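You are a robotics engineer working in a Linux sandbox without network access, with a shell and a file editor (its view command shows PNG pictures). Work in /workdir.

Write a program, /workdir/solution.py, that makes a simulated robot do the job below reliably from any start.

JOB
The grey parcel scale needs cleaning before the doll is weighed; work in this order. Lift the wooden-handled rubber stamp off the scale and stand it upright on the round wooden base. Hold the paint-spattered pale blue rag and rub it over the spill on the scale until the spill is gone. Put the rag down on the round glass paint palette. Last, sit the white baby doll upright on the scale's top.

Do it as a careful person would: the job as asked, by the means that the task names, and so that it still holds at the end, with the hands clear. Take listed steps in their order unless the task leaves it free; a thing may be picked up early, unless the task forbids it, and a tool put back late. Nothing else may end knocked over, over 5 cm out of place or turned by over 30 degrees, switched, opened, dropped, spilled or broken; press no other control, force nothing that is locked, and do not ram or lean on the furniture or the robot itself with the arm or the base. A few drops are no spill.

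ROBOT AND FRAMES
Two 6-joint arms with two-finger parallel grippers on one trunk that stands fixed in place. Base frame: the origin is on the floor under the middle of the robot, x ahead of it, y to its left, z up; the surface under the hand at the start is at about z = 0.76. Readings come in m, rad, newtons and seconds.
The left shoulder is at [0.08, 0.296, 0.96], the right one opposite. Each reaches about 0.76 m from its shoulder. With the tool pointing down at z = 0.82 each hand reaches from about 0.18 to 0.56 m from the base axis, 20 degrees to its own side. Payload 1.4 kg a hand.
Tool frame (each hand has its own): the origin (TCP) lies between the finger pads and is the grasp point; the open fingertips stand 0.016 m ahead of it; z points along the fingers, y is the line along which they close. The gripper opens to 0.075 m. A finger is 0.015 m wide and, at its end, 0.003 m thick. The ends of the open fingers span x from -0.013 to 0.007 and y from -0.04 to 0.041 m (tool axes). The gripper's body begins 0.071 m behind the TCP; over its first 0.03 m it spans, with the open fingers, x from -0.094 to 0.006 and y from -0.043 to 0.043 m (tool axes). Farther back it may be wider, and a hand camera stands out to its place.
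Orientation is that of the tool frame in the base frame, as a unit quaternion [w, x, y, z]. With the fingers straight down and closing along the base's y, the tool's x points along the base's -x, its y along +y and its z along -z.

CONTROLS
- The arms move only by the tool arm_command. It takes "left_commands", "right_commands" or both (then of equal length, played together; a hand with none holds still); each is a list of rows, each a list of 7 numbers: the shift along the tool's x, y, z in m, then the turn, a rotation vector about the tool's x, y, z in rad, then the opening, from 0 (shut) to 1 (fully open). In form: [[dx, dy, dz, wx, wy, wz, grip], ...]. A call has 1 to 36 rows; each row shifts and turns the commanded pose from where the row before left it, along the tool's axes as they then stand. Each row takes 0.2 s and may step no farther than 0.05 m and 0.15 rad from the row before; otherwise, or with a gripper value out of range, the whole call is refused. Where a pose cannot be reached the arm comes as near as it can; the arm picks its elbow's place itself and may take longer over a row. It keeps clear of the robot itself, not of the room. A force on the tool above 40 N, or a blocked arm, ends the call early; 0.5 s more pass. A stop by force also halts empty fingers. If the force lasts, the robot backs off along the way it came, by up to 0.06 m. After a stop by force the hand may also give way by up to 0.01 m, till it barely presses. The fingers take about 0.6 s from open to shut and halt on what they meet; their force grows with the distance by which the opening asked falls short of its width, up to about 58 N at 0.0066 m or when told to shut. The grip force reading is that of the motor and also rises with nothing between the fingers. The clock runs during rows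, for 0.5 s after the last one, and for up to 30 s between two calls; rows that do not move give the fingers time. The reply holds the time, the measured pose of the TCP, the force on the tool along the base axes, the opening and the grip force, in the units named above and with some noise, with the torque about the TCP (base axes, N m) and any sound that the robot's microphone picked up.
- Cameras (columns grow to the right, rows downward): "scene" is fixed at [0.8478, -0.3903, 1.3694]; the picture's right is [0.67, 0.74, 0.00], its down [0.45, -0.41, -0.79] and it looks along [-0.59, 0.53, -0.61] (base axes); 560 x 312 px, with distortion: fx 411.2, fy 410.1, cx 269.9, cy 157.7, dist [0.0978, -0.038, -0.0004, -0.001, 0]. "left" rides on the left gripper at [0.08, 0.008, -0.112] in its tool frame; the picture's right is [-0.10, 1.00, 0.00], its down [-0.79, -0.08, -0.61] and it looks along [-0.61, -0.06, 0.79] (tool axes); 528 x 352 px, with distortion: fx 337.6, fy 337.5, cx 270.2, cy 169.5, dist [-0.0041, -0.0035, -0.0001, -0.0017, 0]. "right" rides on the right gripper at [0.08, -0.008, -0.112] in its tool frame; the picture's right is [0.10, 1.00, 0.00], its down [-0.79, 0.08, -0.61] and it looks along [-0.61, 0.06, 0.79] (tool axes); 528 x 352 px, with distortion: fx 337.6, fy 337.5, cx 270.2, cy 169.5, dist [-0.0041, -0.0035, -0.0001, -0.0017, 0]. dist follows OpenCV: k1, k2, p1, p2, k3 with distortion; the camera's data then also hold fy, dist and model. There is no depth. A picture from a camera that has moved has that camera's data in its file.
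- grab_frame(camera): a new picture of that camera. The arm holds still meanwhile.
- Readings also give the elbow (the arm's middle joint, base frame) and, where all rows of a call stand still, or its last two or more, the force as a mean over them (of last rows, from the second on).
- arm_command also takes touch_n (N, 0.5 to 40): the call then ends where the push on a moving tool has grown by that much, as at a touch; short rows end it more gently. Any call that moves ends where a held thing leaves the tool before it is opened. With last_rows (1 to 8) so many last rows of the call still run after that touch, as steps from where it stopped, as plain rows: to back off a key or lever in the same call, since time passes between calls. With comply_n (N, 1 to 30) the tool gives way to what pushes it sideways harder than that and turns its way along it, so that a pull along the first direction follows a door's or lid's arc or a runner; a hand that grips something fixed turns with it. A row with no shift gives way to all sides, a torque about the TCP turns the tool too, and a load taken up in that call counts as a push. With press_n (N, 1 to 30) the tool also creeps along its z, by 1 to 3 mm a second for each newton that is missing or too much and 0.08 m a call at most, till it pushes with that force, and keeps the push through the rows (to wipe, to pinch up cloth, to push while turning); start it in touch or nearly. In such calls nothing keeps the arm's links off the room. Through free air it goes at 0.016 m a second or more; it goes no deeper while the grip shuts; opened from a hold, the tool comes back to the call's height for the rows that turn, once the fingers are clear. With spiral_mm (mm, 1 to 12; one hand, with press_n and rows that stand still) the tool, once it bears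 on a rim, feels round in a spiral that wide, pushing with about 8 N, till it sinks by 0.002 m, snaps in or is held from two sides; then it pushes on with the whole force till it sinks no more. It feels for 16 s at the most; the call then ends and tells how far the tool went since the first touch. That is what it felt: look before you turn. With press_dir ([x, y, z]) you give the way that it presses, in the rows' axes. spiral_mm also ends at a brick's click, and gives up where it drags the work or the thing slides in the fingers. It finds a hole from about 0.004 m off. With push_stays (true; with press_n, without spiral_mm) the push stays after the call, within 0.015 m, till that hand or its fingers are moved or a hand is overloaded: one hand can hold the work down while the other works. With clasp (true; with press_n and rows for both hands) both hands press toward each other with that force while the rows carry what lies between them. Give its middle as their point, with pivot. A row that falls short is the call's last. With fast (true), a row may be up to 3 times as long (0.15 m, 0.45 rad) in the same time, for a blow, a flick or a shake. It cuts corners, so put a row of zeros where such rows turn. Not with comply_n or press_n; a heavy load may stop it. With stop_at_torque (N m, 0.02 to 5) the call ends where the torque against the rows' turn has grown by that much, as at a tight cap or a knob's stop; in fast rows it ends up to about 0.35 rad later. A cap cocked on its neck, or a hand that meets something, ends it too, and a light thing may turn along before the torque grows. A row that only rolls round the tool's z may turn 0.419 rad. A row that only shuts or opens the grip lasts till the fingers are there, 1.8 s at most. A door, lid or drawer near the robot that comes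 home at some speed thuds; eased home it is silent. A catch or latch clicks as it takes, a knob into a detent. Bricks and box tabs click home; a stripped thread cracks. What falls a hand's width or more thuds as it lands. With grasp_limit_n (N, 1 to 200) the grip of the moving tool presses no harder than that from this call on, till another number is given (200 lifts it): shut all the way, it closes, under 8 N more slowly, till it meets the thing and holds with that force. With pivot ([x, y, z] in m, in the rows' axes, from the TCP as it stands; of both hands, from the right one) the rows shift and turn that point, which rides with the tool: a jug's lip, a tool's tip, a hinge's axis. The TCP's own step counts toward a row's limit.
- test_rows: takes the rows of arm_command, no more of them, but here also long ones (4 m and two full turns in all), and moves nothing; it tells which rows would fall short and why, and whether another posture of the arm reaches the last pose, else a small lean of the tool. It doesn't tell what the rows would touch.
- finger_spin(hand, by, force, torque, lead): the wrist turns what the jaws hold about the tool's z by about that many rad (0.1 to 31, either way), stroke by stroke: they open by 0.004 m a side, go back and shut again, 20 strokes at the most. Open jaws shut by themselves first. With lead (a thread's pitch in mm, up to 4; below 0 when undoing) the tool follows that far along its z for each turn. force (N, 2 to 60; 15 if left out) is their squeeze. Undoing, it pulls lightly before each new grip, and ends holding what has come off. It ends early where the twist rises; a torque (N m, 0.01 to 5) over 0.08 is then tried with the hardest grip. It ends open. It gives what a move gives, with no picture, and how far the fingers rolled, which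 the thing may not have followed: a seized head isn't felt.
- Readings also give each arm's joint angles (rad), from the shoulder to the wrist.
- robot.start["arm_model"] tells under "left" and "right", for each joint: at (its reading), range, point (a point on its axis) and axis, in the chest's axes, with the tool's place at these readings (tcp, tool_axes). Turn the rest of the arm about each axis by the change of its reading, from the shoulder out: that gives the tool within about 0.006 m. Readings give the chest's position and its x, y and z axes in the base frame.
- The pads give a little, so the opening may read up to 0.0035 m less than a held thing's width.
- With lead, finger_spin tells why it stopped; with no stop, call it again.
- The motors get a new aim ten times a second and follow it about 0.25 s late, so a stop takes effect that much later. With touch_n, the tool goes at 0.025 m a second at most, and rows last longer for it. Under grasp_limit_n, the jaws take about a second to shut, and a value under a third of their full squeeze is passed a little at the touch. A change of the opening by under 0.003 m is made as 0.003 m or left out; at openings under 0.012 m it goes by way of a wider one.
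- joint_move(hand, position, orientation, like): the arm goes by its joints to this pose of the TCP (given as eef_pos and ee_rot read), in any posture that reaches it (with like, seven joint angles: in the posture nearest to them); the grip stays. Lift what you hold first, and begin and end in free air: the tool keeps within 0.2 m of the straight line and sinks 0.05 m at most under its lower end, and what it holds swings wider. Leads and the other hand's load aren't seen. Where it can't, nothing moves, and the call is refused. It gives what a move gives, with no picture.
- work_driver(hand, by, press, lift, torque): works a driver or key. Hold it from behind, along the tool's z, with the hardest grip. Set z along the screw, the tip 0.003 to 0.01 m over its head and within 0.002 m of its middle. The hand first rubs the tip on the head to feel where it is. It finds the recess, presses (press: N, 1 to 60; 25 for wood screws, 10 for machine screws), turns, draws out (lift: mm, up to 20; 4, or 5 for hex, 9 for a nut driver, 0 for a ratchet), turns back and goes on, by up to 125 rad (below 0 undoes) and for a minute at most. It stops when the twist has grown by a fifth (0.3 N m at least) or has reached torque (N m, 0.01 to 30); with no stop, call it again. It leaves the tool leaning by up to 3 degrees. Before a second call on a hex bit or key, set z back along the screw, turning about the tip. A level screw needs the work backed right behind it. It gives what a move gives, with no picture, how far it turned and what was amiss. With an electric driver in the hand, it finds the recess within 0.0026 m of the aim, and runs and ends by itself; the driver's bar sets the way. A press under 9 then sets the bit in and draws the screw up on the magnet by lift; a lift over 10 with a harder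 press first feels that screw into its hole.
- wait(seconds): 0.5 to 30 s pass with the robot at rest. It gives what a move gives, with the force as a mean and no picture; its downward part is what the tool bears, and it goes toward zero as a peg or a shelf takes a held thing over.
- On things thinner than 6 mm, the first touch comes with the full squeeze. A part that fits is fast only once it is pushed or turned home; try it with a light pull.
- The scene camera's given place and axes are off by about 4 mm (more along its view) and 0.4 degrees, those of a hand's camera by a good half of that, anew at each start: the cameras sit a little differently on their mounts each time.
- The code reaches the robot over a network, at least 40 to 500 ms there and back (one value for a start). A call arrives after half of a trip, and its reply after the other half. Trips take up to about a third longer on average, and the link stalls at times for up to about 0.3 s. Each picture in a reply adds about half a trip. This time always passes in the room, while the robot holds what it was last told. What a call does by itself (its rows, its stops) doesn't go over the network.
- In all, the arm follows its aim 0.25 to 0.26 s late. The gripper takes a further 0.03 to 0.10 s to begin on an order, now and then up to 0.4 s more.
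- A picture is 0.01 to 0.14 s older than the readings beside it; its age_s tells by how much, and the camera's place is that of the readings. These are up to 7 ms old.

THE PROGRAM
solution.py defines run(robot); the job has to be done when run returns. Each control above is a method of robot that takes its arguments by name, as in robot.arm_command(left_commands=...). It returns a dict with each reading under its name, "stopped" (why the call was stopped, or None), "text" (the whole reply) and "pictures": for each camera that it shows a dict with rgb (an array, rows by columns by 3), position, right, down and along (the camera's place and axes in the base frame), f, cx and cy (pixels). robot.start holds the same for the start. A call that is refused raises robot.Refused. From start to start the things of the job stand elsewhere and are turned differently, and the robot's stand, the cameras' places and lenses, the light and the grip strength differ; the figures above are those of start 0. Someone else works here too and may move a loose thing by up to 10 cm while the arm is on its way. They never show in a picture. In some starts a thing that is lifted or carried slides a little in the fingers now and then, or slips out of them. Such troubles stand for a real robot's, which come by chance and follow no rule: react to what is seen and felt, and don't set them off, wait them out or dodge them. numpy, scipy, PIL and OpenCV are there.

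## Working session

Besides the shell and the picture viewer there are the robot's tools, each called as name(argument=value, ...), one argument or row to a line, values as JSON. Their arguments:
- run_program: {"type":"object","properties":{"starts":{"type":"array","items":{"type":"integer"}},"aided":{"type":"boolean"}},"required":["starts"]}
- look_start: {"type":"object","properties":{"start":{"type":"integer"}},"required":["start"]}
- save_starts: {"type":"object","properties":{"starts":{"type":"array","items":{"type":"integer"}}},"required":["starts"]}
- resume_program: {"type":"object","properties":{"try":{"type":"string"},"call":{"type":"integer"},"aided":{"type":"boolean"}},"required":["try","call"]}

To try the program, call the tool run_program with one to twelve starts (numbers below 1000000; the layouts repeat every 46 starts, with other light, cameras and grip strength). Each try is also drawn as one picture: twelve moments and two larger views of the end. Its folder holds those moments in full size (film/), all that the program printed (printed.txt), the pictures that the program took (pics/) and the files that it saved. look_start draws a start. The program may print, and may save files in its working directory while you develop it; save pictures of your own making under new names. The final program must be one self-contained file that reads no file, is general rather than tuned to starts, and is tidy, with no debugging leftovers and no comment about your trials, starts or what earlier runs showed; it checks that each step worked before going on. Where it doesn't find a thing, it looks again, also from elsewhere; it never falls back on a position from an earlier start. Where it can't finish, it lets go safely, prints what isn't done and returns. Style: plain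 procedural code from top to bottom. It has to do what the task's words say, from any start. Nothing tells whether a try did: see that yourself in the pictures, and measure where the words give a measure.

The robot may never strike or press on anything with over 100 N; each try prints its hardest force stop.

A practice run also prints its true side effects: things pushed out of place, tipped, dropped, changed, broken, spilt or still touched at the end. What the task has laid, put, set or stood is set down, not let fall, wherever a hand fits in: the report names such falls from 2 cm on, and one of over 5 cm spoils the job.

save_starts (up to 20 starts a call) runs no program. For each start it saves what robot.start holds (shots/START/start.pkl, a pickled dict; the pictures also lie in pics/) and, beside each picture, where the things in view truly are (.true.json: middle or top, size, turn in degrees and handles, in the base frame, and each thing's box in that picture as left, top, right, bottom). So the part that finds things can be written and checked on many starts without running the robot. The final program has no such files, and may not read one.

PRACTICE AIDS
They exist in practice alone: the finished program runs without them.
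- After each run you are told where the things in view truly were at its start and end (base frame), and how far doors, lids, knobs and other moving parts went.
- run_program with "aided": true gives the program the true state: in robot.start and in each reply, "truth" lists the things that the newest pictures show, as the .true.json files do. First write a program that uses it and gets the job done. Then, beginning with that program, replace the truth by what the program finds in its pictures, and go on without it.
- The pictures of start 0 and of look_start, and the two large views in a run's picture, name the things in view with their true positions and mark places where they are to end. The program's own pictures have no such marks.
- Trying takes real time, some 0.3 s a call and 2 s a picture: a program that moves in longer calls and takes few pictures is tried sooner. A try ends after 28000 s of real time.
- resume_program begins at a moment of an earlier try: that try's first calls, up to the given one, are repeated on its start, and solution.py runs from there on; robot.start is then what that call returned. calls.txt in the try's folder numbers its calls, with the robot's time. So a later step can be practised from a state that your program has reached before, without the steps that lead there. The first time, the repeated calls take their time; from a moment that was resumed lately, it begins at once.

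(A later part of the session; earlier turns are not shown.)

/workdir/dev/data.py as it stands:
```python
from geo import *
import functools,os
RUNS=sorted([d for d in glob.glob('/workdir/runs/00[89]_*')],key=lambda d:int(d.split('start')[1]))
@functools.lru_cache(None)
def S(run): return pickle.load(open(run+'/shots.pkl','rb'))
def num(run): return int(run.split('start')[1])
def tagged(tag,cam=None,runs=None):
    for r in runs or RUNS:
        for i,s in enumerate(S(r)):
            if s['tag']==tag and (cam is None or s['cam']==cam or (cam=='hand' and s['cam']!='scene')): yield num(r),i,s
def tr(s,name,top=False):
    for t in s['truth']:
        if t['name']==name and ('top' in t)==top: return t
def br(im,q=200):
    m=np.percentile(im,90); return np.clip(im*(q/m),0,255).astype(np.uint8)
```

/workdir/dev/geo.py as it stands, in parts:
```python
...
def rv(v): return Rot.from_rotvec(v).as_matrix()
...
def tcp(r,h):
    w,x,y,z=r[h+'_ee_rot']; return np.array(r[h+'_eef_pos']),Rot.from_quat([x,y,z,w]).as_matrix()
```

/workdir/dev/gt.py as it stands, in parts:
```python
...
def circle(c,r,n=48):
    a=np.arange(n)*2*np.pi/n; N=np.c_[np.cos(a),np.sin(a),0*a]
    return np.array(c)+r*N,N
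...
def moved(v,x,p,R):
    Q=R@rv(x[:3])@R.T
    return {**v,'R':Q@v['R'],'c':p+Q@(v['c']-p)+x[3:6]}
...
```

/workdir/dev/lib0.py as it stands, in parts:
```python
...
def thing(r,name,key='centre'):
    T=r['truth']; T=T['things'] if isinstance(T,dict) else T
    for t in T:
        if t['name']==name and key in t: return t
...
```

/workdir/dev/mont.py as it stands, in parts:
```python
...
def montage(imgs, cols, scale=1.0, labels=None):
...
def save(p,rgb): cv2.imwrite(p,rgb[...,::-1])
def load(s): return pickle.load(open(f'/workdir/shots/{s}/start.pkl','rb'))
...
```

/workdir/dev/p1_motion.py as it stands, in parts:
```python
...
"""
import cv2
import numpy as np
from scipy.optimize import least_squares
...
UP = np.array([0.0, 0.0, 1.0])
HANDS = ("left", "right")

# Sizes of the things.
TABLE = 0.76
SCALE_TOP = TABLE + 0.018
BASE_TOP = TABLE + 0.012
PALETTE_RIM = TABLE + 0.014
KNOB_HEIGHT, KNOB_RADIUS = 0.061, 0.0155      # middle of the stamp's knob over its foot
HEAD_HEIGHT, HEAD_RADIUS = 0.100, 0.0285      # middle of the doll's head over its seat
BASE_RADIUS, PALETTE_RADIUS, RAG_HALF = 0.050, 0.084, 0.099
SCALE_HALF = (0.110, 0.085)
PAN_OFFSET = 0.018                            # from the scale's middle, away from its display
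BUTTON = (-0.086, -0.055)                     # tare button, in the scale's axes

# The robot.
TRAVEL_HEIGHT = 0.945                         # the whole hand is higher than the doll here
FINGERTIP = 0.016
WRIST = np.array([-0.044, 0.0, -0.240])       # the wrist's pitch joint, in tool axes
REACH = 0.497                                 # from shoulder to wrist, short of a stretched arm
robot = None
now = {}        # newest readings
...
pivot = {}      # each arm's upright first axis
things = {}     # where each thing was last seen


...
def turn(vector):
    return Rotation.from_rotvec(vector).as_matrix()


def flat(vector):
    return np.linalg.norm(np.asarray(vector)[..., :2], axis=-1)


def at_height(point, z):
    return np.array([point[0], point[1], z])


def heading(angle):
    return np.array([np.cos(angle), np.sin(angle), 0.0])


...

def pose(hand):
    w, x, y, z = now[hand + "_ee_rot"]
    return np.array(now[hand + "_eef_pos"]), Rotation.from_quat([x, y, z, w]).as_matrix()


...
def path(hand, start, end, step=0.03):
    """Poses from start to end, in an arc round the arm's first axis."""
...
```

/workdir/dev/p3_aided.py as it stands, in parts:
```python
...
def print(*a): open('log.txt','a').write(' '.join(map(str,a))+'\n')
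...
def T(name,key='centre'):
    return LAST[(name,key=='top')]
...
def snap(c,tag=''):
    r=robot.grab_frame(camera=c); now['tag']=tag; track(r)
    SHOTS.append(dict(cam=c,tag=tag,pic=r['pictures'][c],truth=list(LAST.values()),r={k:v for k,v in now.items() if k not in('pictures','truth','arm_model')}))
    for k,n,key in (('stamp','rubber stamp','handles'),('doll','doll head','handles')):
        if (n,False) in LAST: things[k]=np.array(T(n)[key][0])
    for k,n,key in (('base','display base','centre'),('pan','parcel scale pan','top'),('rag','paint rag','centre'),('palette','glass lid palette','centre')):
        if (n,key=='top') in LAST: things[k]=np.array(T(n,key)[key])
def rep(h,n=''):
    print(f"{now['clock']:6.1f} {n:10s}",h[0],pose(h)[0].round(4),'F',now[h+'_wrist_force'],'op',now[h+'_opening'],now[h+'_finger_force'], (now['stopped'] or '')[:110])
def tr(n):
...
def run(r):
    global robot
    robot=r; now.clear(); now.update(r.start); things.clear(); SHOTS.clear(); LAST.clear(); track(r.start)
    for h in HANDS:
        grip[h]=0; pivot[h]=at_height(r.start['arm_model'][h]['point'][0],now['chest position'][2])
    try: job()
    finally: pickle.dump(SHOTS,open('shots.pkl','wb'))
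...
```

```bash
cd /workdir/dev; cat > p2_vision.py <<'E'


# ---------------------------------------------------------------- pictures

def ramp(value, zero, one):
    return np.clip((value - zero) / (one - zero), 0.0, 1.0)


def project(view, points):
    local = (points - view["eye"]) @ view["axes"]
    return local[..., :2] / np.maximum(local[..., 2:], 0.02) * view["focal"] + view["centre"]


def sample(image, pixels):
    """Image values at these pixels; zero outside the picture."""
    rows = pixels.reshape(-1, pixels.shape[-2], 2).astype(np.float32)
    values = [cv2.remap(image, rows[first:first + 30000], None, cv2.INTER_LINEAR)
              for first in range(0, len(rows), 30000)]
    return np.concatenate(values).reshape(pixels.shape[:-1] + image.shape[2:])


def grid(middle, half, step):
    """Points of a level square round `middle`; x grows with the first index, y with the second."""
    offsets = np.arange(-round(half / step), round(half / step) + 1) * step
    return np.asarray(middle)[:3] + np.stack(np.meshgrid(offsets, offsets, [0.0], indexing="ij"), -1)[:, :, 0]


def tilted(view, tilt):
    """The view with its camera tipped about the TCP, by angles about the picture's level axes."""
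    right = at_height(view["axes"][:, 0], 0.0)
    spin = turn((tilt[0] * right + tilt[1] * np.cross(UP, right)) / np.linalg.norm(right))
    return {**view, "axes": spin @ view["axes"], "eye": view["tcp"] + spin @ (view["eye"] - view["tcp"])}


def hide(view, points):
    """Mark what lies behind the hull of these points as not in sight."""
    hull = cv2.convexHull(np.clip(project(view, points), -3000, 3000).astype(np.int32))
    cv2.fillConvexPoly(view["clear"], hull, 0.0)
    cv2.polylines(view["clear"], [hull], True, 0.0, 16)


def hide_gripper(view, hand):
    point, axes = pose(hand)
    gap = now[hand + "_opening"] / 2
    finger = np.array([(0.007, 0, 0.014), (0.007, 0.003, 0.014), (0.007, 0.007, -0.012), (0.007, 0.025, -0.05),
                       (0.007, 0.025, -0.07), (-0.012, 0, 0.012), (-0.08, 0, -0.07), (0.007, 0, -0.07)])
    for side in (-1, 1):
        hide(view, point + (finger + (0, gap, 0)) * (1, side, 1) @ axes.T)
    body = np.array([(x, y, -0.068) for x in (-0.094, 0.007) for y in (-0.08, 0.08)])
    hide(view, point + body @ axes.T)
    if hand in held:
        hide(view, point + LOAD[held[hand]])


def look(camera):
    """Take a picture.  Its colours become (light, warmth, green) in logs, the table's being zero."""
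    picture = robot.grab_frame(camera=camera)["pictures"][camera]
    focal, centre = np.array([picture["f"], picture.get("fy", picture["f"])]), np.array([picture["cx"], picture["cy"]])
    lens = np.array([[focal[0], 0, centre[0]], [0, focal[1], centre[1]], [0, 0, 1]]), np.array(picture.get("dist", [0.0] * 5))
    rgb = cv2.undistort(picture["rgb"].astype(np.float32), *lens)
    inside = cv2.undistort(np.ones(rgb.shape[:2], np.float32), *lens) > 0.99
    left, _, right = np.linalg.svd(np.array([picture["right"], picture["down"], picture["along"]]).T)
    view = {"axes": left @ right, "eye": np.array(picture["position"]), "focal": focal, "centre": centre,
            "clear": inside.astype(np.float32), "tcp": np.array(picture["position"]), "hand": None}
    if camera in HANDS:
        (read_point, read_axes), (point, axes) = read_pose(camera), pose(camera)
        spin = axes @ read_axes.T
        view.update(axes=spin @ view["axes"], eye=point + spin @ (view["eye"] - read_point), tcp=point, hand=camera)
        hide_gripper(view, camera)
    logs = np.log(cv2.GaussianBlur(rgb, (0, 0), 0.8) + 3.0)
    colour = logs @ np.array([[1 / 3, 1, -0.5], [1 / 3, 0, 1], [1 / 3, -1, -0.5]], np.float32)
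    view["colour"] = colour - table_colour(colour[view["clear"] > 0])
    return view


def table_colour(colours):
    """The commonest colour among the lighter ones."""
    colours = colours[::7]
    middle = np.median(colours[colours[:, 0] > np.median(colours[:, 0])], axis=0)
    for _ in range(5):
        weights = np.exp(-0.5 * (((colours - middle) / (0.25, 0.06, 0.06)) ** 2).sum(1)) + 1e-12
        middle = np.average(colours, axis=0, weights=weights)
    return middle.astype(np.float32)


def edges(colour, clear, blur):
    """Edge field: its length is near 1 on a clear edge, its angle twice that of the edge's normal."""
    smooth = cv2.GaussianBlur(colour * np.float32([1, 1.2, 1.2]), (0, 0), blur)
    across, down = cv2.Sobel(smooth, -1, 1, 0) * (blur / 8), cv2.Sobel(smooth, -1, 0, 1) * (blur / 8)
    field = np.dstack([(across ** 2 - down ** 2).sum(2), 2 * (across * down).sum(2)])
    size = 2 * round(1.5 * blur) + 1
    weight = (cv2.erode(clear, np.ones((size, size))) > 0.9) / ((across ** 2 + down ** 2).sum(2) + FAINT_EDGE ** 2)
    return (field * weight[..., None]).astype(np.float32)


def doubled(directions):
    """Unit vectors at twice the angle of these."""
    a, b = directions[..., 0], directions[..., 1]
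    return np.stack([a * a - b * b, 2 * a * b], -1) / (a * a + b * b + 1e-12)[..., None]


def likeness(name, colour):
    """How well colours suit a thing, from 0 to 1."""
    light, warmth, green = np.moveaxis(colour, -1, 0)
    if name in ("stamp", "base"):
        return ramp(warmth, 0.2, 0.4) * ramp(abs(green - 0.07), 0.35, 0.2) * ramp(light, -2.6, -2.0)
    if name == "rag":
        return np.maximum(ramp(warmth, -0.06, -0.14), ramp(green, -0.15, -0.3)) * ramp(light, -1.0, -0.6)
    return ramp(abs(warmth + 0.08), 0.35, 0.2) * ramp(abs(green), 0.25, 0.12) * ramp(light, -1.6, -1.1)


# ---------------------------------------------------------------- finding things in a picture

def rounded_outline(half_x, half_y, corner, step, middle=(0.0, 0.0)):
    """Points round a level rectangle with round corners, and their outward normals."""
    points, normals = [], []
    for quarter, (depth, width) in enumerate([(half_x, half_y), (half_y, half_x)] * 2):
        spin, inner = turn([0, 0, quarter * np.pi / 2]), np.array([depth - corner, width - corner, 0])
        sides, bends = round(2 * inner[1] / step), round(corner * np.pi / 2 / step)
        for k in range(sides):
            points.append(spin @ (depth, inner[1] * ((2 * k + 1) / sides - 1), 0))
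            normals.append(spin[:, 0])
        for k in range(bends):
            normal = heading((k + 0.5) / bends * np.pi / 2)
            points.append(spin @ (inner + corner * normal))
            normals.append(spin @ normal)
    return np.stack([np.array(points) + (*middle, 0), np.array(normals)])


OUTLINES = {
    "scale": np.hstack([rounded_outline(0.110, 0.085, 0.018, 0.008),
                        rounded_outline(0.012, 0.030, 0.0, 0.006, DISPLAY),
                        rounded_outline(0.009, 0.009, 0.009, 0.005, BUTTON)]),
    "base": rounded_outline(0.0485, 0.0485, 0.0485, 0.006),
    "palette": rounded_outline(0.085, 0.085, 0.085, 0.008),
    "rag": rounded_outline(0.099, 0.099, 0.0, 0.008),
}


def ball_outline(name, middles, eye):
    """Points round the visible rim of balls, their outward normals, and which of them are free of the neck."""
    radius = BALLS[name]
    rays = middles - eye
    distance = np.linalg.norm(rays, axis=-1, keepdims=True)
    rays = rays / distance
    first = np.cross(rays, (0.6, 0.8, 0.0)) + (0, 0, 1e-6)
    first /= np.linalg.norm(first, axis=-1, keepdims=True)
    angles = np.linspace(0, 2 * np.pi, 32, endpoint=False)[:, None]
    normals = np.cos(angles) * first[..., None, :] + np.sin(angles) * np.cross(rays, first)[..., None, :]
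    points = middles[..., None, :] + normals * (radius / np.sqrt(np.maximum(1 - (radius / distance) ** 2, 0.1)))[..., None]
    return points, normals, normals[..., 2] > -NECK[name]


def outline(name, place, eye):
    if name in BALLS:
        return ball_outline(name, place[:3], eye)
    points, normals = OUTLINES[name] @ turn([0, 0, place[3]]).T
    return points + place[:3], normals, np.ones(len(points), bool)


def peaks(scores, count, apart):
    """Indices of the highest scores that are some cells apart."""
    scores, found = scores.copy(), []
    for _ in range(count):
        row, column = np.unravel_index(scores.argmax(), scores.shape)
        found.append((row, column))
        cv2.circle(scores, (int(column), int(row)), apart, -1.0, -1)
    return found


def flat_guesses(view, name, middle, half):
    """Likely places (x, y, z, yaw) of a flat thing, from its outline and colour in a top view."""
    step, size = 0.003, flat(OUTLINES[name][0]).max()
    margin = int(size / step) + 1
    cells = grid(at_height(middle, HEIGHTS[name]), half + margin * step, step)
    pixels = project(view, cells)
    colour, clear = sample(cv2.blur(view["colour"], (2, 2)), pixels), sample(view["clear"], pixels)
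    field = cv2.GaussianBlur(edges(colour, clear, 1.0), (0, 0), 0.8)
    yaws = np.arange(0, SYMMETRY[name], 0.08) if name in SYMMETRY else [0.0]
    scores = []
    for yaw in yaws:
        points, normals, _ = outline(name, np.array([0, 0, 0, yaw]), None)
        template = np.zeros((2 * margin + 1, 2 * margin + 1, 2), np.float32)
        rows, columns = np.round(points[:, :2] / step).astype(int).T + margin
        template[rows, columns] = doubled(normals[:, 1::-1]) / len(points)
        scores.append(cv2.matchTemplate(field, template, cv2.TM_CCORR))
    inner = (slice(margin, -margin),) * 2
    box = (margin, margin)
    suits = cv2.blur(likeness(name, colour) * clear, box) / (cv2.blur(clear, box) + 0.05)
    best, turns = np.max(scores, axis=0) * suits[inner], np.argmax(scores, axis=0)
    return [(best[at], np.append(cells[inner][at], yaws[turns[at]])) for at in peaks(best, 2, margin // 3)]


def ball_guesses(view, name, middle, half):
    """Likely places of a knob or head, from its outline and colour."""
    radius = BALLS[name]
    guesses = []
    for rise_by in (-0.01, 0.0, 0.01):
        cells = grid(middle + rise_by * UP, half, radius / 7)
        inside = project(view, cells)
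        suits = sample(cv2.blur(likeness(name, view["colour"]) * view["clear"], (7, 7)), inside)
        scores, likely = np.zeros(suits.shape), suits > 0.4
        if not likely.any():
            continue
        points, _, free = ball_outline(name, cells[likely], view["eye"])
        pixels = project(view, points)
        outward = pixels - inside[likely][:, None]
        blur = max(1.0, np.median(flat(outward)) / 14)
        evidence = (sample(edges(view["colour"], view["clear"], blur), pixels) * doubled(outward)).sum(-1)
        filling = sample(likeness(name, view["colour"]), pixels - 0.3 * outward).mean(-1)
        scores[likely] = (evidence * free).sum(-1) / free.sum(-1) * filling
        guesses += [(scores[at], np.append(cells[at], 0.0)) for at in peaks(scores, 3, 7)]
    return guesses


def fit_outline(view, name, place, tilt=(0.0, 0.0), loose=0.015):
    """Pull a thing's outline onto the picture's edges.

    The camera may tip by about `loose`.  Returns the place, the camera's tilt, the share of the
    outline that is in sight and how well that share lies on edges."""
    state = np.array([*place, *tilt])
    nominal = np.array([HEIGHTS[name] if name not in BALLS else place[2], place[3], 0, 0])
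    spread = np.array([0.008 + 0.1 * loose, 1.0, loose, loose])

    def rim(state):
        camera = tilted(view, state[4:])
        points, normals, free = outline(name, state[:4], camera["eye"])
        along = np.cross(normals, points - camera["eye"] if name in BALLS else UP)
        pixels = project(camera, points)
        tangents = project(camera, points + 1e-3 * along) - pixels
        return pixels, tangents[:, ::-1] * (1, -1) / (flat(tangents)[:, None] + 1e-12), free

    smooth = cv2.GaussianBlur(view["colour"], (0, 0), 0.8)
    span = view["focal"][0] / np.linalg.norm(place[:3] - view["eye"]) * (0.25 * BALLS.get(name, 0.028))
    for reach in (span, 0.6 * span, 0.35 * span, 0.25 * span):
        pixels, normals, free = rim(state)
        offsets = np.linspace(-1, 1, 41) * max(reach, 2.0)
        lines = pixels[:, None] + offsets[:, None] * normals[:, None]
        change = sample(smooth, lines + normals[:, None]) - sample(smooth, lines - normals[:, None])
        pull = np.linalg.norm(change, axis=-1) * (1 - 0.5 * np.linspace(-1, 1, 41) ** 2)
        targets = lines[np.arange(len(lines)), pull.argmax(1)]
        weights = ramp(pull.max(1), 0.0, 0.06) * free * (sample(view["clear"], lines).min(1) > 0.9)

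        def misses(state):
            return np.append(weights * ((rim(state)[0] - targets) * normals).sum(1) / (0.4 + 0.08 * span),
                             2 * (state[2:] - nominal) / spread)

        state = least_squares(misses, state, loss="soft_l1", x_scale=0.01, max_nfev=12).x
    pixels, normals, free = rim(state)
    seen = free & (sample(view["clear"], pixels) > 0.9)
    evidence = (sample(edges(view["colour"], view["clear"], max(1.0, span / 5)), pixels) * doubled(normals)).sum(-1)
    return state[:4], state[4:], seen.sum() / free.sum(), evidence[seen].sum() / (seen.sum() + 2)
E
python - <<'E'
s=open('/workdir/dev/p1_motion.py').read()
a=s.index('# Sizes of the things.'); b=s.index('# The robot.')
s=s[:a]+'''# Sizes of the things.
TABLE = 0.76
HEIGHTS = {"scale": TABLE + 0.018, "base": TABLE + 0.012, "palette": TABLE + 0.013, "rag": TABLE + 0.002}
BALLS = {"stamp": 0.0155, "doll": 0.0285}     # radius of the stamp's knob and of the doll's head
STANDS = {"stamp": 0.061, "doll": 0.100}      # height of that ball's middle over the thing's foot
NECK = {"stamp": 0.2, "doll": 0.35}           # how far under its middle the ball goes over into the neck
SYMMETRY = {"scale": 2 * np.pi, "rag": np.pi / 2}
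PAN = np.array([0.018, 0.0, 0.0])             # middle of the weighing top, in the scale's axes
DISPLAY, BUTTON = (-0.085, 0.0), (-0.086, -0.054)
FAINT_EDGE = 0.012
LOAD = {name: np.array([(r * np.cos(a), r * np.sin(a), z) for r, z in rings for a in np.arange(12) * np.pi / 6])
        for name, rings in {"stamp": [(0.015, 0.012), (0.035, -0.04), (0.035, -0.061)],
                            "doll": [(0.028, 0.015), (0.065, -0.04), (0.075, -0.1)],
                            "rag": [(0.03, 0.0), (0.05, -0.06), (0.05, -0.125)]}.items()}

'''+s[b:]
s=s.replace('''things = {}     # where each thing was last seen
''','''bias = {}       # each hand's true axes in its read axes, and its true height over its read height
things = {}     # where each thing was last seen: x, y, z, yaw
held = {}       # what each hand holds
''')
s=s.replace('''def pose(hand):
    w, x, y, z = now[hand + "_ee_rot"]
    return np.array(now[hand + "_eef_pos"]), Rotation.from_quat([x, y, z, w]).as_matrix()
''','''def read_pose(hand):
    w, x, y, z = now[hand + "_ee_rot"]
    return np.array(now[hand + "_eef_pos"]), Rotation.from_quat([x, y, z, w]).as_matrix()


def pose(hand):
    """The tool's pose, freed of the error that its camera has shown."""
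    (point, axes), (spin, lift) = read_pose(hand), bias[hand]
    return point + lift * UP, axes @ spin
''')
open('/workdir/dev/q1_motion.py','w').write(s)
E
cat > off.py <<'E'
from data import *
import types,time,gt
from scipy.spatial.transform import Rotation
M=types.ModuleType('M'); exec(open('q1_motion.py').read()+open('p2_vision.py').read(),M.__dict__)
GT=pickle.load(open('gt.pkl','rb'))
class Fake:
    def grab_frame(self,camera): return {'pictures':{camera:self.pic}}
M.robot=Fake()
def view(s,b=None,held=None):
    M.now.clear(); M.now.update(s['r']); M.robot.pic=s['pic']; M.held.clear()
    if held: M.held[s['cam']]=held
    M.bias[s['cam']]=b or (np.eye(3),0.0)
    return M.look(s['cam'])
def gtbias(n,cam):
    for (m,i),(x,k,e) in GT.items():
        s=S(RUNS[n])[i] if m==n else None
        if s and s['tag']=='scale' and s['cam']==cam: return rv(x[:3]),x[5]
NAMES=dict(scale='parcel scale',base='display base',palette='glass lid palette',rag='paint rag',stamp='rubber stamp',doll='doll head')
def true(s,name):
    t=tr(s,NAMES[name])
    if t is None: return None
    if name in M.BALLS: return np.array(t['handles'][0])
    return np.array([*t['centre'][:2],M.HEIGHTS[name]])
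E
python - <<'E'
import sys; sys.path.insert(0,'/workdir/dev')
from off import *
for cam in ('right','left'):
  for n,i,s in tagged('scale',cam):
    t0=time.time(); v=view(s); T=true(s,'scale'); c=[]
    for a in np.radians([-7.5,-4.5,-1.5,1.5,4.5,7.5]):
        for b in np.radians([-3,0,3]):
            c+=[(sc,p,(a,b)) for sc,p in M.flat_guesses(M.tilted(v,(a,b)),'scale',T,0.09)[:1]]
    c.sort(key=lambda x:-x[0]); t1=time.time()
    R=[M.fit_outline(v,'scale',p,t,0.08) for sc,p,t in c[:3]]; p,t,seen,q=max(R,key=lambda r:r[3])
    # gt tilt
    x=GT[n,i][0]; P,A=tcp(s['r'],cam); g=gt.moved(camera(s['pic']),x,P,A); w=M.tilted(v,t)
    e=np.degrees(np.cross(g['R'].T@[0,0,1],w['axes'].T@[0,0,1]))
    print(cam[0],n,'sc %.2f'%c[0][0],np.degrees(c[0][2]),'tilt',np.degrees(t).round(1),'err',e.round(1),'dz %.1f'%(1e3*((w['eye'][2]+0.778-p[2])-g['c'][2])),'xy',(1e3*(p[:2]-T[:2])).round(),'yaw %.1f seen %.2f q %.2f'%((np.degrees(p[3])+180)%360-180,seen,q),'t %.1f %.1f'%(t1-t0,time.time()-t1))
E
```

```text
r 0 sc 0.30 [4.5 0. ] tilt [1.5 1. ] err [0.9 0.  0. ] dz -3.8 xy [-1. -0.] yaw -2.9 seen 0.84 q 0.80 t 2.8 0.2
r 1 sc 0.23 [ 4.5 -3. ] tilt [  3.6 -10.1] err [-2.3 -7.7 -5.7] dz 6.6 xy [-63.   9.] yaw 0.5 seen 0.75 q 0.48 t 2.7 0.2
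r 2 sc 0.31 [-7.5  0. ] tilt [-6.5  0. ] err [8.8 0.1 0. ] dz -16.8 xy [-43.  20.] yaw 5.1 seen 0.93 q 0.39 t 2.9 0.2
r 3 sc 0.27 [ 4.5 -3. ] tilt [ 0.1 -0.2] err [-1.7 -0.4 -0.3] dz 5.1 xy [ 3. -9.] yaw -3.6 seen 0.81 q 0.72 t 2.9 0.2
r 4 sc 0.29 [1.5 0. ] tilt [1.2 0.8] err [1.1 0.5 0.4] dz -2.8 xy [-3.  1.] yaw 0.6 seen 0.83 q 0.78 t 2.9 0.2
r 5 sc 0.30 [-1.5  0. ] tilt [-3.6 -0.7] err [ 0.6 -0.   0. ] dz -3.7 xy [ 8. -9.] yaw 2.5 seen 0.85 q 0.79 t 2.8 0.2
r 6 sc 0.27 [-1.5 -3. ] tilt [-2.   0.2] err [-0.5 -0.3 -0.3] dz 2.5 xy [-3. -3.] yaw 5.3 seen 0.83 q 0.83 t 2.9 0.2
r 7 sc 0.37 [-7.5 -3. ] tilt [-8.7 -4.1] err [14.  -2.4 -1.3] dz -17.3 xy [-65.  73.] yaw 92.7 seen 0.90 q 0.50 t 2.9 0.2
r 8 sc 0.33 [-1.5  0. ] tilt [-1.3  0.9] err [-0.3 -0.1 -0.1] dz 1.8 xy [ 5. -8.] yaw -1.8 seen 0.76 q 0.84 t 2.9 0.2
r 9 sc 0.33 [1.5 3. ] tilt [5.1 4.5] err [-2.4  4.5  3.1] dz 22.8 xy [-47. -12.] yaw 2.8 seen 0.89 q 0.49 t 3.0 0.2
r 10 sc 0.26 [4.5 0. ] tilt [1.3 1.4] err [ 1.8 -0.6 -0.5] dz -8.7 xy [-12.  10.] yaw 6.4 seen 0.82 q 0.77 t 2.9 0.2
r 11 sc 0.26 [7.5 3. ] tilt [ 8.5 -3.5] err [-15.3  -2.2  -2.2] dz 9.0 xy [-41.  89.] yaw -0.9 seen 0.82 q 0.33 t 2.8 0.2
r 12 sc 0.29 [4.5 3. ] tilt [0.1 0.8] err [ 1.7 -0.  -0. ] dz -8.9 xy [-4. -3.] yaw 0.4 seen 0.77 q 0.87 t 2.7 0.2
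r 13 sc 0.30 [ 1.5 -3. ] tilt [1.9 0.3] err [0.1 0.1 0.1] dz 0.4 xy [-1.  4.] yaw -0.9 seen 0.82 q 0.78 t 2.5 0.1
r 14 sc 0.27 [4.5 0. ] tilt [0.6 1.8] err [-0.9 -0.1 -0. ] dz 4.5 xy [ 2. -5.] yaw -3.4 seen 0.85 q 0.83 t 2.3 0.1
r 15 sc 0.35 [-4.5  0. ] tilt [-4.8  0.9] err [-0.7 -1.4 -1.3] dz -2.9 xy [-53. -28.] yaw -2.8 seen 0.91 q 0.48 t 2.4 0.1
r 16 sc 0.31 [4.5 0. ] tilt [-6.1  5.4] err [2.1 2.2 1.9] dz -10.7 xy [ 14. -11.] yaw 5.2 seen 0.83 q 0.57 t 2.5 0.2
r 17 sc 0.30 [4.5 0. ] tilt [ 1.6 -1.4] err [-0.1 -0.3 -0.2] dz 1.2 xy [-3.  3.] yaw 1.1 seen 0.84 q 0.83 t 2.6 0.2
l 0 sc 0.27 [7.5 0. ] tilt [16.8 -1.7] err [-17.2   0.6  -0.4] dz 30.1 xy [-15. -47.] yaw -109.6 seen 0.85 q 0.35 t 2.8 0.2
l 1 sc 0.22 [4.5 3. ] tilt [4.8 5. ] err [-5.8  4.8  3.7] dz -11.9 xy [ 31. -89.] yaw -91.2 seen 0.84 q 0.27 t 2.8 0.2
l 2 sc 0.27 [1.5 0. ] tilt [-0.3  1.1] err [-1.9  0.1  0.2] dz 6.8 xy [-4.  4.] yaw 2.1 seen 0.76 q 0.79 t 2.7 0.2
l 3 sc 0.26 [-4.5  0. ] tilt [-3.4 -2.3] err [-1.4  0.  -0. ] dz 6.1 xy [-1. 12.] yaw 3.3 seen 0.79 q 0.75 t 2.7 0.1
l 4 sc 0.31 [1.5 0. ] tilt [1.1 2. ] err [-0.1  0.1  0.1] dz 0.3 xy [-1. -6.] yaw -1.5 seen 0.81 q 0.82 t 2.7 0.2
l 5 sc 0.29 [1.5 3. ] tilt [0.5 1.8] err [-1.   0.6  0.5] dz 2.5 xy [ 2. -3.] yaw 2.6 seen 0.84 q 0.82 t 2.8 0.2
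l 6 sc 0.26 [4.5 3. ] tilt [ 0.9 -0.9] err [-1.1  0.4  0.3] dz 2.9 xy [-1. -4.] yaw 2.4 seen 0.82 q 0.79 t 2.8 0.2
l 7 sc 0.26 [-1.5 -3. ] tilt [-1.4 -0.6] err [ 0.1 -0.2 -0.1] dz -0.5 xy [-0.  4.] yaw 0.4 seen 0.78 q 0.80 t 2.8 0.2
l 8 sc 0.31 [ 4.5 -3. ] tilt [ 2.7 -0.9] err [-0.9 -0.1 -0.1] dz 3.6 xy [-1. -5.] yaw 1.8 seen 0.80 q 0.82 t 2.7 0.2
l 9 sc 0.28 [4.5 3. ] tilt [2.  1.3] err [-1.2  0.6  0.5] dz 3.4 xy [-4. -4.] yaw 1.4 seen 0.79 q 0.80 t 2.8 0.2
l 10 sc 0.29 [7.5 0. ] tilt [5. 8.] err [-1.7  4.7  3.2] dz -5.1 xy [-28. -12.] yaw 7.5 seen 0.83 q 0.51 t 2.8 0.2
l 11 sc 0.28 [7.5 3. ] tilt [ 4.8 -2.6] err [-2.6  0.4  0.1] dz 7.0 xy [-9.  0.] yaw 3.7 seen 0.84 q 0.76 t 2.8 0.2
l 12 sc 0.26 [1.5 0. ] tilt [ 1.1 -1.7] err [-1.7  0.8  0.5] dz 4.4 xy [-11.  -9.] yaw -7.9 seen 0.79 q 0.80 t 2.8 0.2
l 13 sc 0.29 [1.5 0. ] tilt [ 1.5 -1.6] err [-1.6 -0.6 -0.5] dz 6.3 xy [2. 3.] yaw 4.4 seen 0.82 q 0.80 t 2.8 0.2
l 14 sc 0.26 [ 7.5 -3. ] tilt [2.4 1.2] err [0.6 0.1 0.1] dz -3.3 xy [-2. -9.] yaw -1.4 seen 0.80 q 0.76 t 2.9 0.2
l 15 sc 0.28 [4.5 0. ] tilt [ 4.3 -0.3] err [-0.2 -0.2 -0.1] dz 1.0 xy [-7. -7.] yaw -1.9 seen 0.79 q 0.80 t 2.9 0.2
l 16 sc 0.22 [ 7.5 -3. ] tilt [3.2 1.7] err [-2.7  0.8  0.6] dz 7.3 xy [-19.   2.] yaw -178.4 seen 0.74 q 0.60 t 2.8 0.2
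l 17 sc 0.24 [ 7.5 -3. ] tilt [1.2 1.6] err [0.7 0.3 0.2] dz -3.8 xy [-4. -7.] yaw -1.6 seen 0.81 q 0.75 t 2.9 0.2
```

```bash
cd /workdir/dev; python - <<'E'
from off import *
ims=[]
for cam,ns in (('right',(1,7,9)),('left',(0,1,16))):
  for n,i,s in tagged('scale',cam):
    if n not in ns: continue
    v=view(s,gtbias(n,cam)); T=true(s,'scale'); cells=M.grid(T,0.22,0.003); px=M.project(v,cells)
    col,clear=M.sample(cv2.blur(v['colour'],(2,2)),px),M.sample(v['clear'],px)
    f=M.edges(col,clear,1.0)
    hsv=np.dstack([(np.arctan2(f[...,1],f[...,0])/np.pi*90+90),np.full(f.shape[:2],255),np.linalg.norm(f,axis=2)*255]).astype(np.uint8)
    ims+=[np.clip(np.dstack([128+col[...,0]*120+col[...,1]*100,128+col[...,0]*120+col[...,2]*200,128+col[...,0]*120-col[...,1]*100])*(0.4+0.6*clear[...,None]),0,255).astype(np.uint8),cv2.cvtColor(hsv,cv2.COLOR_HSV2RGB),np.repeat((M.likeness('scale',col)*255).astype(np.uint8)[...,None],3,2)]
save('m1.png',montage(ims,6,2))
E
```

```text
(no output)
```

View /workdir/dev/m1.png

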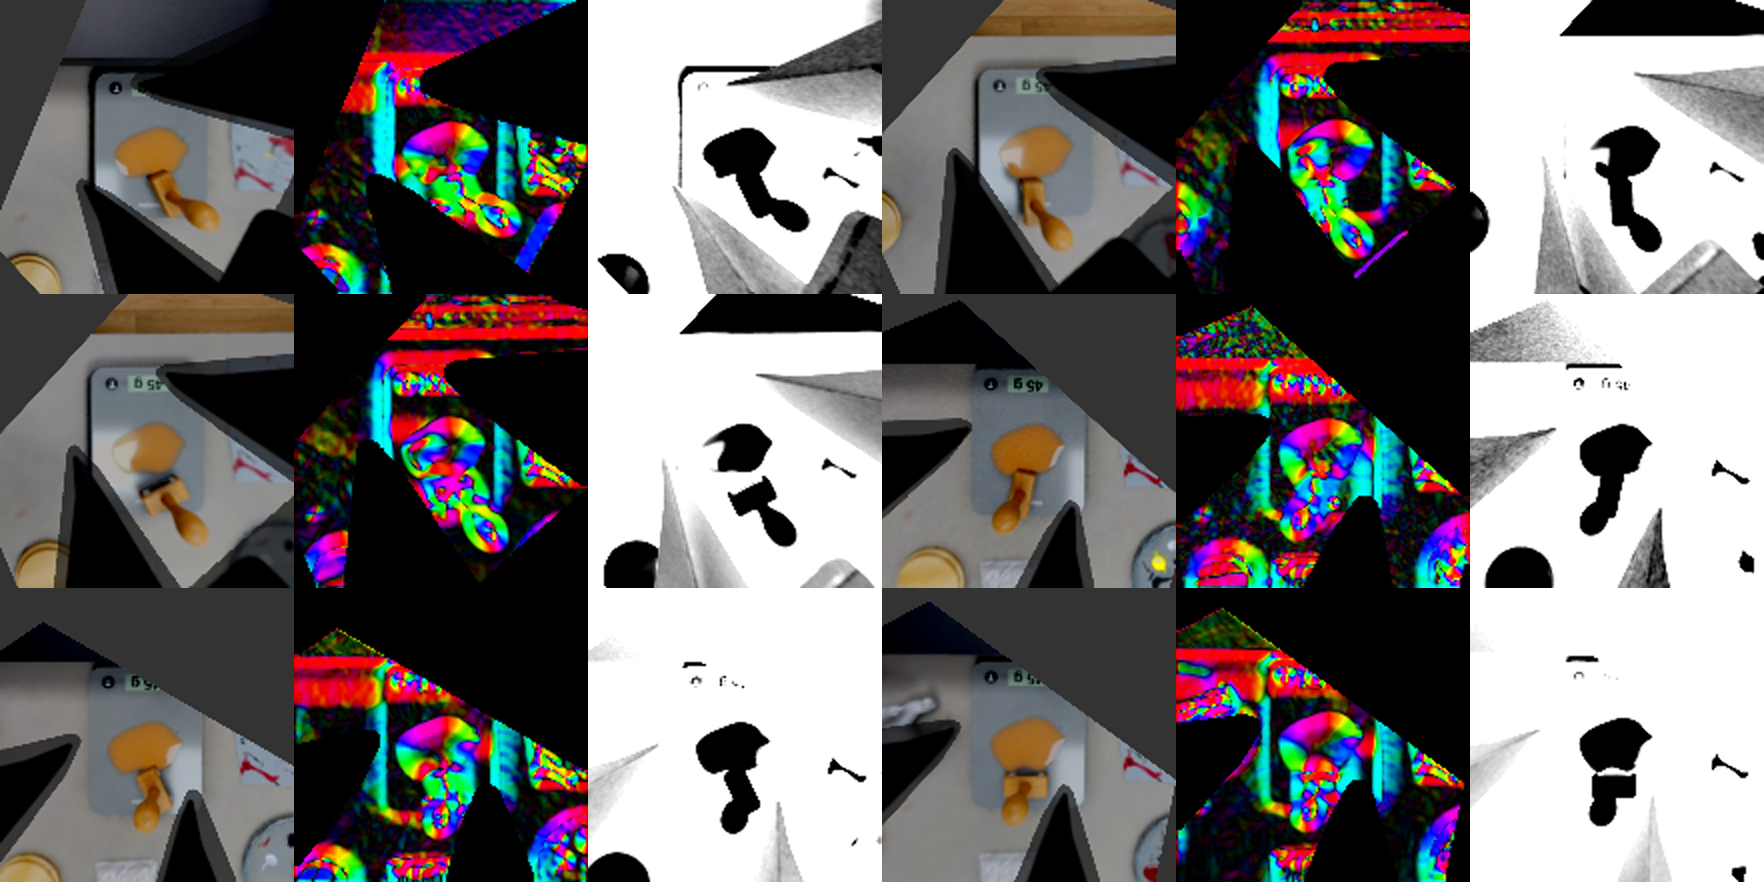

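```bash
cd /workdir/dev; python - <<'E'
from off import *
orig=M.table_colour; log=[]
def tc(c):
    m=orig(c); log.append(m); return m
M.table_colour=tc
for r in RUNS[:18:2]:
    for cam in ('right','left','scene'):
        log.clear(); tags=[]
        for s in S(r):
            if s['cam']==cam and s['tag'] in('start','scale','base','spill','rag','rag near','wiped','stamp far','stamp at','doll far','doll near','rag down','end','survey'): view(s); tags.append(s['tag'])
        L=np.array(log); print(num(r),cam[0],'light',np.round([L[:,0].min(),L[:,0].max()],2),'warm',(L[:,1]*100).round().astype(int),'green sd %.3f'%L[:,2].std())
    if r==RUNS[0]: print([s['tag'] for s in S(r) if s['cam']=='left'])
E
```

```text
0 r light [4.9  5.03] warm [5 5 3 5 4 3 3 3 5 5] green sd 0.002
0 l light [4.37 4.51] warm [3 2 2 2 3 3] green sd 0.001
0 s light [5.04 5.05] warm [5 5 5] green sd 0.000
['survey', 'survey', 'scale', 'rag', 'rag near', 'rag at', 'rag up', 'over palette', 'rag down']
2 r light [4.95 5.17] warm [13 14 13 13 11 10 13 13 13 13] green sd 0.001
2 l light [4.93 5.09] warm [7 8 7 7 6 7] green sd 0.001
2 s light [4.97 4.98] warm [11 11 11] green sd 0.000
4 r light [4.99 5.21] warm [8 8 7 8 7 6 6 6 7 6] green sd 0.002
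4 l light [5.03 5.09] warm [ 2  1  0  1 -4  2] green sd 0.001
4 s light [5.11 5.11] warm [6 6 6] green sd 0.000
6 r light [5.06 5.27] warm [8 9 7 9 7 5 7 6 9 9] green sd 0.001
6 l light [5.11 5.24] warm [13 11 11 12 12 13] green sd 0.001
6 s light [5.1  5.11] warm [12 12 12] green sd 0.000
8 r light [4.98 5.24] warm [ 0  0 -1  1  0 -1 -1 -2 -1 -1] green sd 0.002
8 l light [4.98 5.1 ] warm [ -1  -2  -2  -1 -12   0] green sd 0.001
8 s light [5.11 5.13] warm [4 4 5] green sd 0.000
10 r light [4.96 5.15] warm [13 13 12 14 12 11 12 11 13 13] green sd 0.002
10 l light [5.05 5.17] warm [5 4 4 4 3 5] green sd 0.001
10 s light [5.01 5.03] warm [17 17 18] green sd 0.000
12 r light [4.92 5.11] warm [10 10  9 10  8  7  9  8 10 10] green sd 0.002
12 l light [4.87 5.  ] warm [10 10  9 10 11 10] green sd 0.001
12 s light [4.89 4.91] warm [5 6 6] green sd 0.000
14 r light [4.84 5.05] warm [17 16 13 16 14 12 13 13 15 15] green sd 0.002
14 l light [4.72 4.92] warm [11 10 10 11 12 11] green sd 0.001
14 s light [4.89 4.93] warm [8 8 8] green sd 0.000
16 r light [5.   5.14] warm [6 7 4 7 5 4 4 4 5 5 5 5 5 5] green sd 0.001
16 l light [4.97 5.14] warm [4 4 4 4 5 5] green sd 0.001
16 s light [5.06 5.07] warm [1 1 1] green sd 0.000
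```

```bash
cd /workdir/dev; python - <<'E'
s=open('p2_vision.py').read()
def sub(a,b,new):
    global s
    i=s.index(a); j=s.index(b,i); s=s[:i]+new+s[j:]
s=s.replace('''    view["colour"] = colour - table_colour(colour[view["clear"] > 0])
''','''    tints.setdefault(camera, []).append(table_colour(colour[view["clear"] > 0]))
    view["colour"] = colour - np.float32([tints[camera][-1][0], *np.median(tints[camera], axis=0)[1:]])
''').replace("    return middle.astype(np.float32)\n","    return middle\n")
sub('def edges(','def doubled','''def edges(colour, clear, blur):
    """Edge field: its length is near 1 on a clear edge, its angle twice that of the edge's normal."""
    smooth = cv2.GaussianBlur(colour * np.float32([1, 1.2, 1.2]), (0, 0), blur)
    across, down = cv2.Sobel(smooth, -1, 1, 0) * (blur / 8), cv2.Sobel(smooth, -1, 0, 1) * (blur / 8)
    around = np.ones((2 * round(1.2 * blur) + 1,) * 2)
    steepest = cv2.dilate((across ** 2 + down ** 2).sum(2), around)
    weight = (cv2.erode(clear, around) > 0.9) / (steepest + FAINT_EDGE ** 2)
    field = np.dstack([(across ** 2 - down ** 2).sum(2), 2 * (across * down).sum(2)]) * weight[..., None]
    return (field - 0.7 * cv2.GaussianBlur(field, (0, 0), 4 * blur)).astype(np.float32)


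''')
sub('def likeness(','# -----','''def likeness(name, colour):
    """How well colours suit a thing, from 0 to 1."""
    light, warmth, green = np.moveaxis(colour, -1, 0)
    if name == "doll":
        return ramp(abs(warmth + 0.08), 0.3, 0.18) * ramp(abs(green), 0.15, 0.07) * ramp(light, -1.6, -1.1)
    wood = ramp(warmth, 0.2, 0.4) * ramp(abs(green - 0.07), 0.35, 0.2) * ramp(light, -2.6, -2.0)
    if name in ("stamp", "base"):
        return wood
    bluish = ramp(warmth, -0.03, -0.09) * ramp(light, -1.1, -0.7)
    return np.maximum(bluish, wood if name == "scale" else ramp(abs(green), 0.15, 0.3))


''')
sub('def flat_guesses(','def ball_guesses','''@functools.cache
def template(name, yaw):
    """A flat thing from above, in cells: two layers for its outline and one for its colour."""
    points, normals, _ = outline(name, np.array([0, 0, 0, yaw]), None)
    margin = int(flat(points).max() / CELL) + 6
    layers = np.zeros((2 * margin + 1, 2 * margin + 1, 3), np.float32)
    cells = np.round(points[:, 1::-1] / CELL).astype(np.int32) + margin
    layers[cells[:, 1], cells[:, 0], :2] = doubled(normals[:, 1::-1]) / len(points)
    inside = cv2.fillConvexPoly(np.zeros(layers.shape[:2]), cv2.convexHull(cells), 1.0)
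    around = cv2.dilate(inside, cv2.getStructuringElement(cv2.MORPH_ELLIPSE, (11, 11))) - inside
    layers[..., 2] = 0.6 * inside / inside.sum() - 0.3 * around / around.sum()
    return layers


def flat_guesses(view, name, middle, half):
    """Scores and places (x, y, z, yaw) where a top view looks most like a flat thing."""
    margin = len(template(name, 0.0)) // 2
    cells = grid(at_height(middle, HEIGHTS[name]), half + margin * CELL, CELL)
    pixels = project(view, cells)
    colour, clear = sample(cv2.blur(view["colour"], (3, 3)), pixels), sample(view["clear"], pixels)
    layers = np.dstack([1.5 * cv2.GaussianBlur(edges(colour, clear, 0.8), (0, 0), 0.9),
                        (likeness(name, colour) - 0.5) * clear]).astype(np.float32)
    yaws = np.arange(0, SYMMETRY.get(name, 0.01), 0.08)
    scores = np.array([cv2.matchTemplate(layers, template(name, yaw), cv2.TM_CCORR) for yaw in yaws])
    best, turns, cells = scores.max(0), scores.argmax(0), cells[margin:-margin, margin:-margin]
    return [(best[at], np.append(cells[at], yaws[turns[at]])) for at in peaks(best, 2, margin // 3)]


''')
s=s.replace("margin = int(flat(points).max() / CELL) + 6","margin = int(flat(OUTLINES[name][0]).max() / CELL) + 6")
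open('p2_vision.py','w').write(s)
s=open('q1_motion.py').read()
s=s.replace("import cv2\n","import functools\n\nimport cv2\n").replace("FAINT_EDGE = 0.012\n","FAINT_EDGE = 0.01\nCELL = 0.003\n").replace("held = {} ","tints = {}      # the table's colour in each camera's pictures\nheld = {} ")
open('q1_motion.py','w').write(s)
E
sed -i 's/M.held.clear()/M.held.clear(); M.tints.clear()/' off.py
cat > t_cal.py <<'E'
from off import *
for cam in ('right','left'):
  for n,i,s in tagged('scale',cam):
    t0=time.time(); v=view(s); T=true(s,'scale'); c=[]
    for a in np.radians([-7.5,-4.5,-1.5,1.5,4.5,7.5]):
        for b in np.radians([-3,0,3]):
            c+=[(sc,p,(a,b)) for sc,p in M.flat_guesses(M.tilted(v,(a,b)),'scale',T,0.09)[:1]]
    c.sort(key=lambda x:-x[0]); t1=time.time()
    R=[M.fit_outline(v,'scale',p,t,0.08) for sc,p,t in c[:4]]; p,t,seen,q=max(R,key=lambda r:r[3])
    x=GT[n,i][0]; P,A=tcp(s['r'],cam); g=gt.moved(camera(s['pic']),x,P,A); w=M.tilted(v,t)
    e=np.degrees(np.cross(g['R'].T@[0,0,1],w['axes'].T@[0,0,1]))
    print(cam[0],n,'sc %.2f'%c[0][0],np.degrees(c[0][2]),'tilt',np.degrees(t).round(1),'err',e.round(1)[:2],'dz %.0f'%(1e3*((w['eye'][2]+0.778-p[2])-g['c'][2])),'xy',(1e3*(p[:2]-T[:2])).round(),'yaw %.1f seen %.2f'%((np.degrees(p[3])+180)%360-180,seen),np.round([r[3] for r in R],2))
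E
time python t_cal.py
```

```text
r 0 sc 0.50 [1.5 0. ] tilt [1.5 1.1] err [1.  0.1] dz -4 xy [-1. -0.] yaw -2.9 seen 0.84 [0.51 0.51 0.51 0.5 ]
r 1 sc 0.39 [1.5 0. ] tilt [0.6 1.1] err [0.7 1.2] dz -3 xy [2. 6.] yaw 1.0 seen 0.57 [0.5  0.5  0.5  0.43]
r 2 sc 0.48 [-1.5  0. ] tilt [0.3 0. ] err [2.  0.1] dz -13 xy [-7.  7.] yaw 4.9 seen 0.75 [0.5  0.48 0.48 0.48]
r 3 sc 0.46 [-1.5  0. ] tilt [-0.8  0. ] err [-0.8 -0.2] dz 4 xy [ 5. -5.] yaw -2.4 seen 0.81 [0.5  0.5  0.5  0.35]
r 4 sc 0.52 [1.5 0. ] tilt [1.1 0.9] err [1.2 0.6] dz -3 xy [-3.  1.] yaw 0.7 seen 0.83 [0.49 0.49 0.49 0.49]
r 5 sc 0.38 [-7.5  3. ] tilt [-3.8 -0.4] err [0.9 0.2] dz -4 xy [10. -9.] yaw 2.7 seen 0.86 [0.49 0.49 0.49 0.31]
r 6 sc 0.49 [-1.5 -3. ] tilt [-1.9  0.2] err [-0.5 -0.3] dz 3 xy [-3. -3.] yaw 5.3 seen 0.83 [0.51 0.51 0.51 0.35]
r 7 sc 0.45 [4.5 0. ] tilt [ 4.7 -1.1] err [0.7 0.3] dz -3 xy [-10.  14.] yaw 3.0 seen 0.67 [0.47 0.47 0.29 0.46]
r 8 sc 0.46 [-1.5  0. ] tilt [-1.2  0.9] err [-0.3 -0.2] dz 2 xy [ 5. -8.] yaw -1.9 seen 0.76 [0.53 0.53 0.53 0.53]
r 9 sc 0.43 [1.5 0. ] tilt [ 0.5 -1.2] err [ 2.1 -0.2] dz -10 xy [-2.  9.] yaw 3.3 seen 0.70 [0.49 0.48 0.16 0.48]
r 10 sc 0.44 [1.5 0. ] tilt [1.3 1.4] err [ 1.8 -0.6] dz -9 xy [-12.  10.] yaw 6.4 seen 0.82 [0.51 0.51 0.5  0.5 ]
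r 11 sc 0.44 [-7.5 -3. ] tilt [-6.4 -0.3] err [-0.6  0.1] dz 2 xy [  7. -19.] yaw 1.5 seen 0.68 [0.53 0.54 0.54 0.53]
r 12 sc 0.55 [1.5 0. ] tilt [0.1 0.8] err [ 1.7 -0. ] dz -9 xy [-4. -3.] yaw 0.4 seen 0.77 [0.51 0.51 0.51 0.38]
r 13 sc 0.52 [1.5 0. ] tilt [1.9 0.2] err [0.1 0. ] dz 0 xy [-1.  4.] yaw -1.0 seen 0.82 [0.5  0.5  0.5  0.51]
r 14 sc 0.44 [-1.5  3. ] tilt [0.6 1.8] err [-0.9 -0.1] dz 5 xy [ 2. -5.] yaw -3.4 seen 0.85 [0.5  0.5  0.5  0.51]
r 15 sc 0.46 [-4.5  3. ] tilt [-5.2  4.5] err [-0.3  1.3] dz -1 xy [ 19. -32.] yaw -2.3 seen 0.80 [0.49 0.49 0.47 0.32]
r 16 sc 0.44 [-4.5  3. ] tilt [-3.5  3. ] err [-0.5  0.3] dz 4 xy [ 10. -13.] yaw 3.6 seen 0.82 [0.5  0.49 0.49 0.49]
r 17 sc 0.50 [ 1.5 -3. ] tilt [ 1.5 -1.3] err [ 0.  -0.2] dz 1 xy [-2.  3.] yaw 1.1 seen 0.84 [0.48 0.48 0.48 0.48]
l 0 sc 0.56 [-4.5 -3. ] tilt [-0.9 -1.6] err [0.2 0.3] dz -1 xy [-2. -4.] yaw -1.0 seen 0.81 [0.47 0.47 0.47 0.47]
l 1 sc 0.37 [-1.5 -3. ] tilt [ 1.1 -1.9] err [-2.1 -0.6] dz 7 xy [-2. -0.] yaw -4.1 seen 0.68 [0.44 0.45 0.45 0.44]
l 2 sc 0.54 [-1.5 -3. ] tilt [-0.6  0.9] err [-1.7 -0. ] dz 6 xy [-3.  5.] yaw 1.9 seen 0.76 [0.47 0.47 0.47 0.47]
l 3 sc 0.54 [-4.5  0. ] tilt [-3.4 -2.3] err [-1.5 -0. ] dz 6 xy [-1. 12.] yaw 3.3 seen 0.79 [0.48 0.48 0.48 0.48]
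l 4 sc 0.50 [1.5 0. ] tilt [1.3 1.7] err [-0.3 -0.2] dz 2 xy [-1. -5.] yaw -1.5 seen 0.81 [0.51 0.51 0.51 0.51]
l 5 sc 0.55 [-1.5 -3. ] tilt [0.5 1.8] err [-1.   0.6] dz 3 xy [ 2. -3.] yaw 2.6 seen 0.84 [0.52 0.52 0.52 0.52]
l 6 sc 0.46 [1.5 3. ] tilt [ 0.9 -1. ] err [-1.1  0.3] dz 3 xy [-0. -4.] yaw 2.3 seen 0.82 [0.49 0.49 0.49 0.49]
l 7 sc 0.54 [-1.5 -3. ] tilt [-1.4 -0.6] err [ 0.1 -0.2] dz -0 xy [-0.  4.] yaw 0.4 seen 0.78 [0.5  0.5  0.5  0.49]
l 8 sc 0.46 [ 1.5 -3. ] tilt [ 2.7 -0.9] err [-1.  -0.1] dz 4 xy [-1. -5.] yaw 1.8 seen 0.80 [0.5 0.5 0.5 0.5]
l 9 sc 0.52 [ 1.5 -3. ] tilt [2.  1.3] err [-1.2  0.6] dz 3 xy [-4. -4.] yaw 1.4 seen 0.79 [0.49 0.49 0.49 0.49]
l 10 sc 0.46 [1.5 0. ] tilt [3.5 2.1] err [-0.2 -0.2] dz 2 xy [ 2. -9.] yaw 7.2 seen 0.82 [0.5  0.39 0.5  0.5 ]
l 11 sc 0.49 [4.5 3. ] tilt [ 2.  -2.4] err [0.2 0.4] dz -1 xy [ -3. -10.] yaw 1.9 seen 0.83 [0.49 0.49 0.49 0.49]
l 12 sc 0.53 [1.5 0. ] tilt [ 0.9 -2.1] err [-1.6  0.5] dz 5 xy [-10.  -8.] yaw -7.9 seen 0.79 [0.49 0.49 0.49 0.49]
l 13 sc 0.53 [-1.5  0. ] tilt [ 1.3 -1.8] err [-1.5 -0.8] dz 6 xy [3. 4.] yaw 4.4 seen 0.82 [0.5  0.49 0.49 0.49]
l 14 sc 0.45 [1.5 3. ] tilt [2.2 1.2] err [0.7 0.2] dz -3 xy [ -2. -10.] yaw -1.5 seen 0.81 [0.47 0.47 0.47 0.47]
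l 15 sc 0.51 [ 4.5 -3. ] tilt [ 4.2 -0.3] err [-0.1 -0.1] dz 1 xy [-7. -7.] yaw -1.9 seen 0.79 [0.5  0.5  0.49 0.5 ]
l 16 sc 0.50 [-1.5 -3. ] tilt [ 0.4 -0.1] err [ 0.1 -0.6] dz 1 xy [1. 2.] yaw 1.4 seen 0.70 [0.46 0.46 0.45 0.46]
l 17 sc 0.44 [1.5 3. ] tilt [1.2 1.4] err [0.7 0.2] dz -3 xy [-4. -6.] yaw -1.7 seen 0.80 [0.48 0.47 0.48 0.48]
real	2m38.902s
user	2m36.479s
sys	0m1.132s
```

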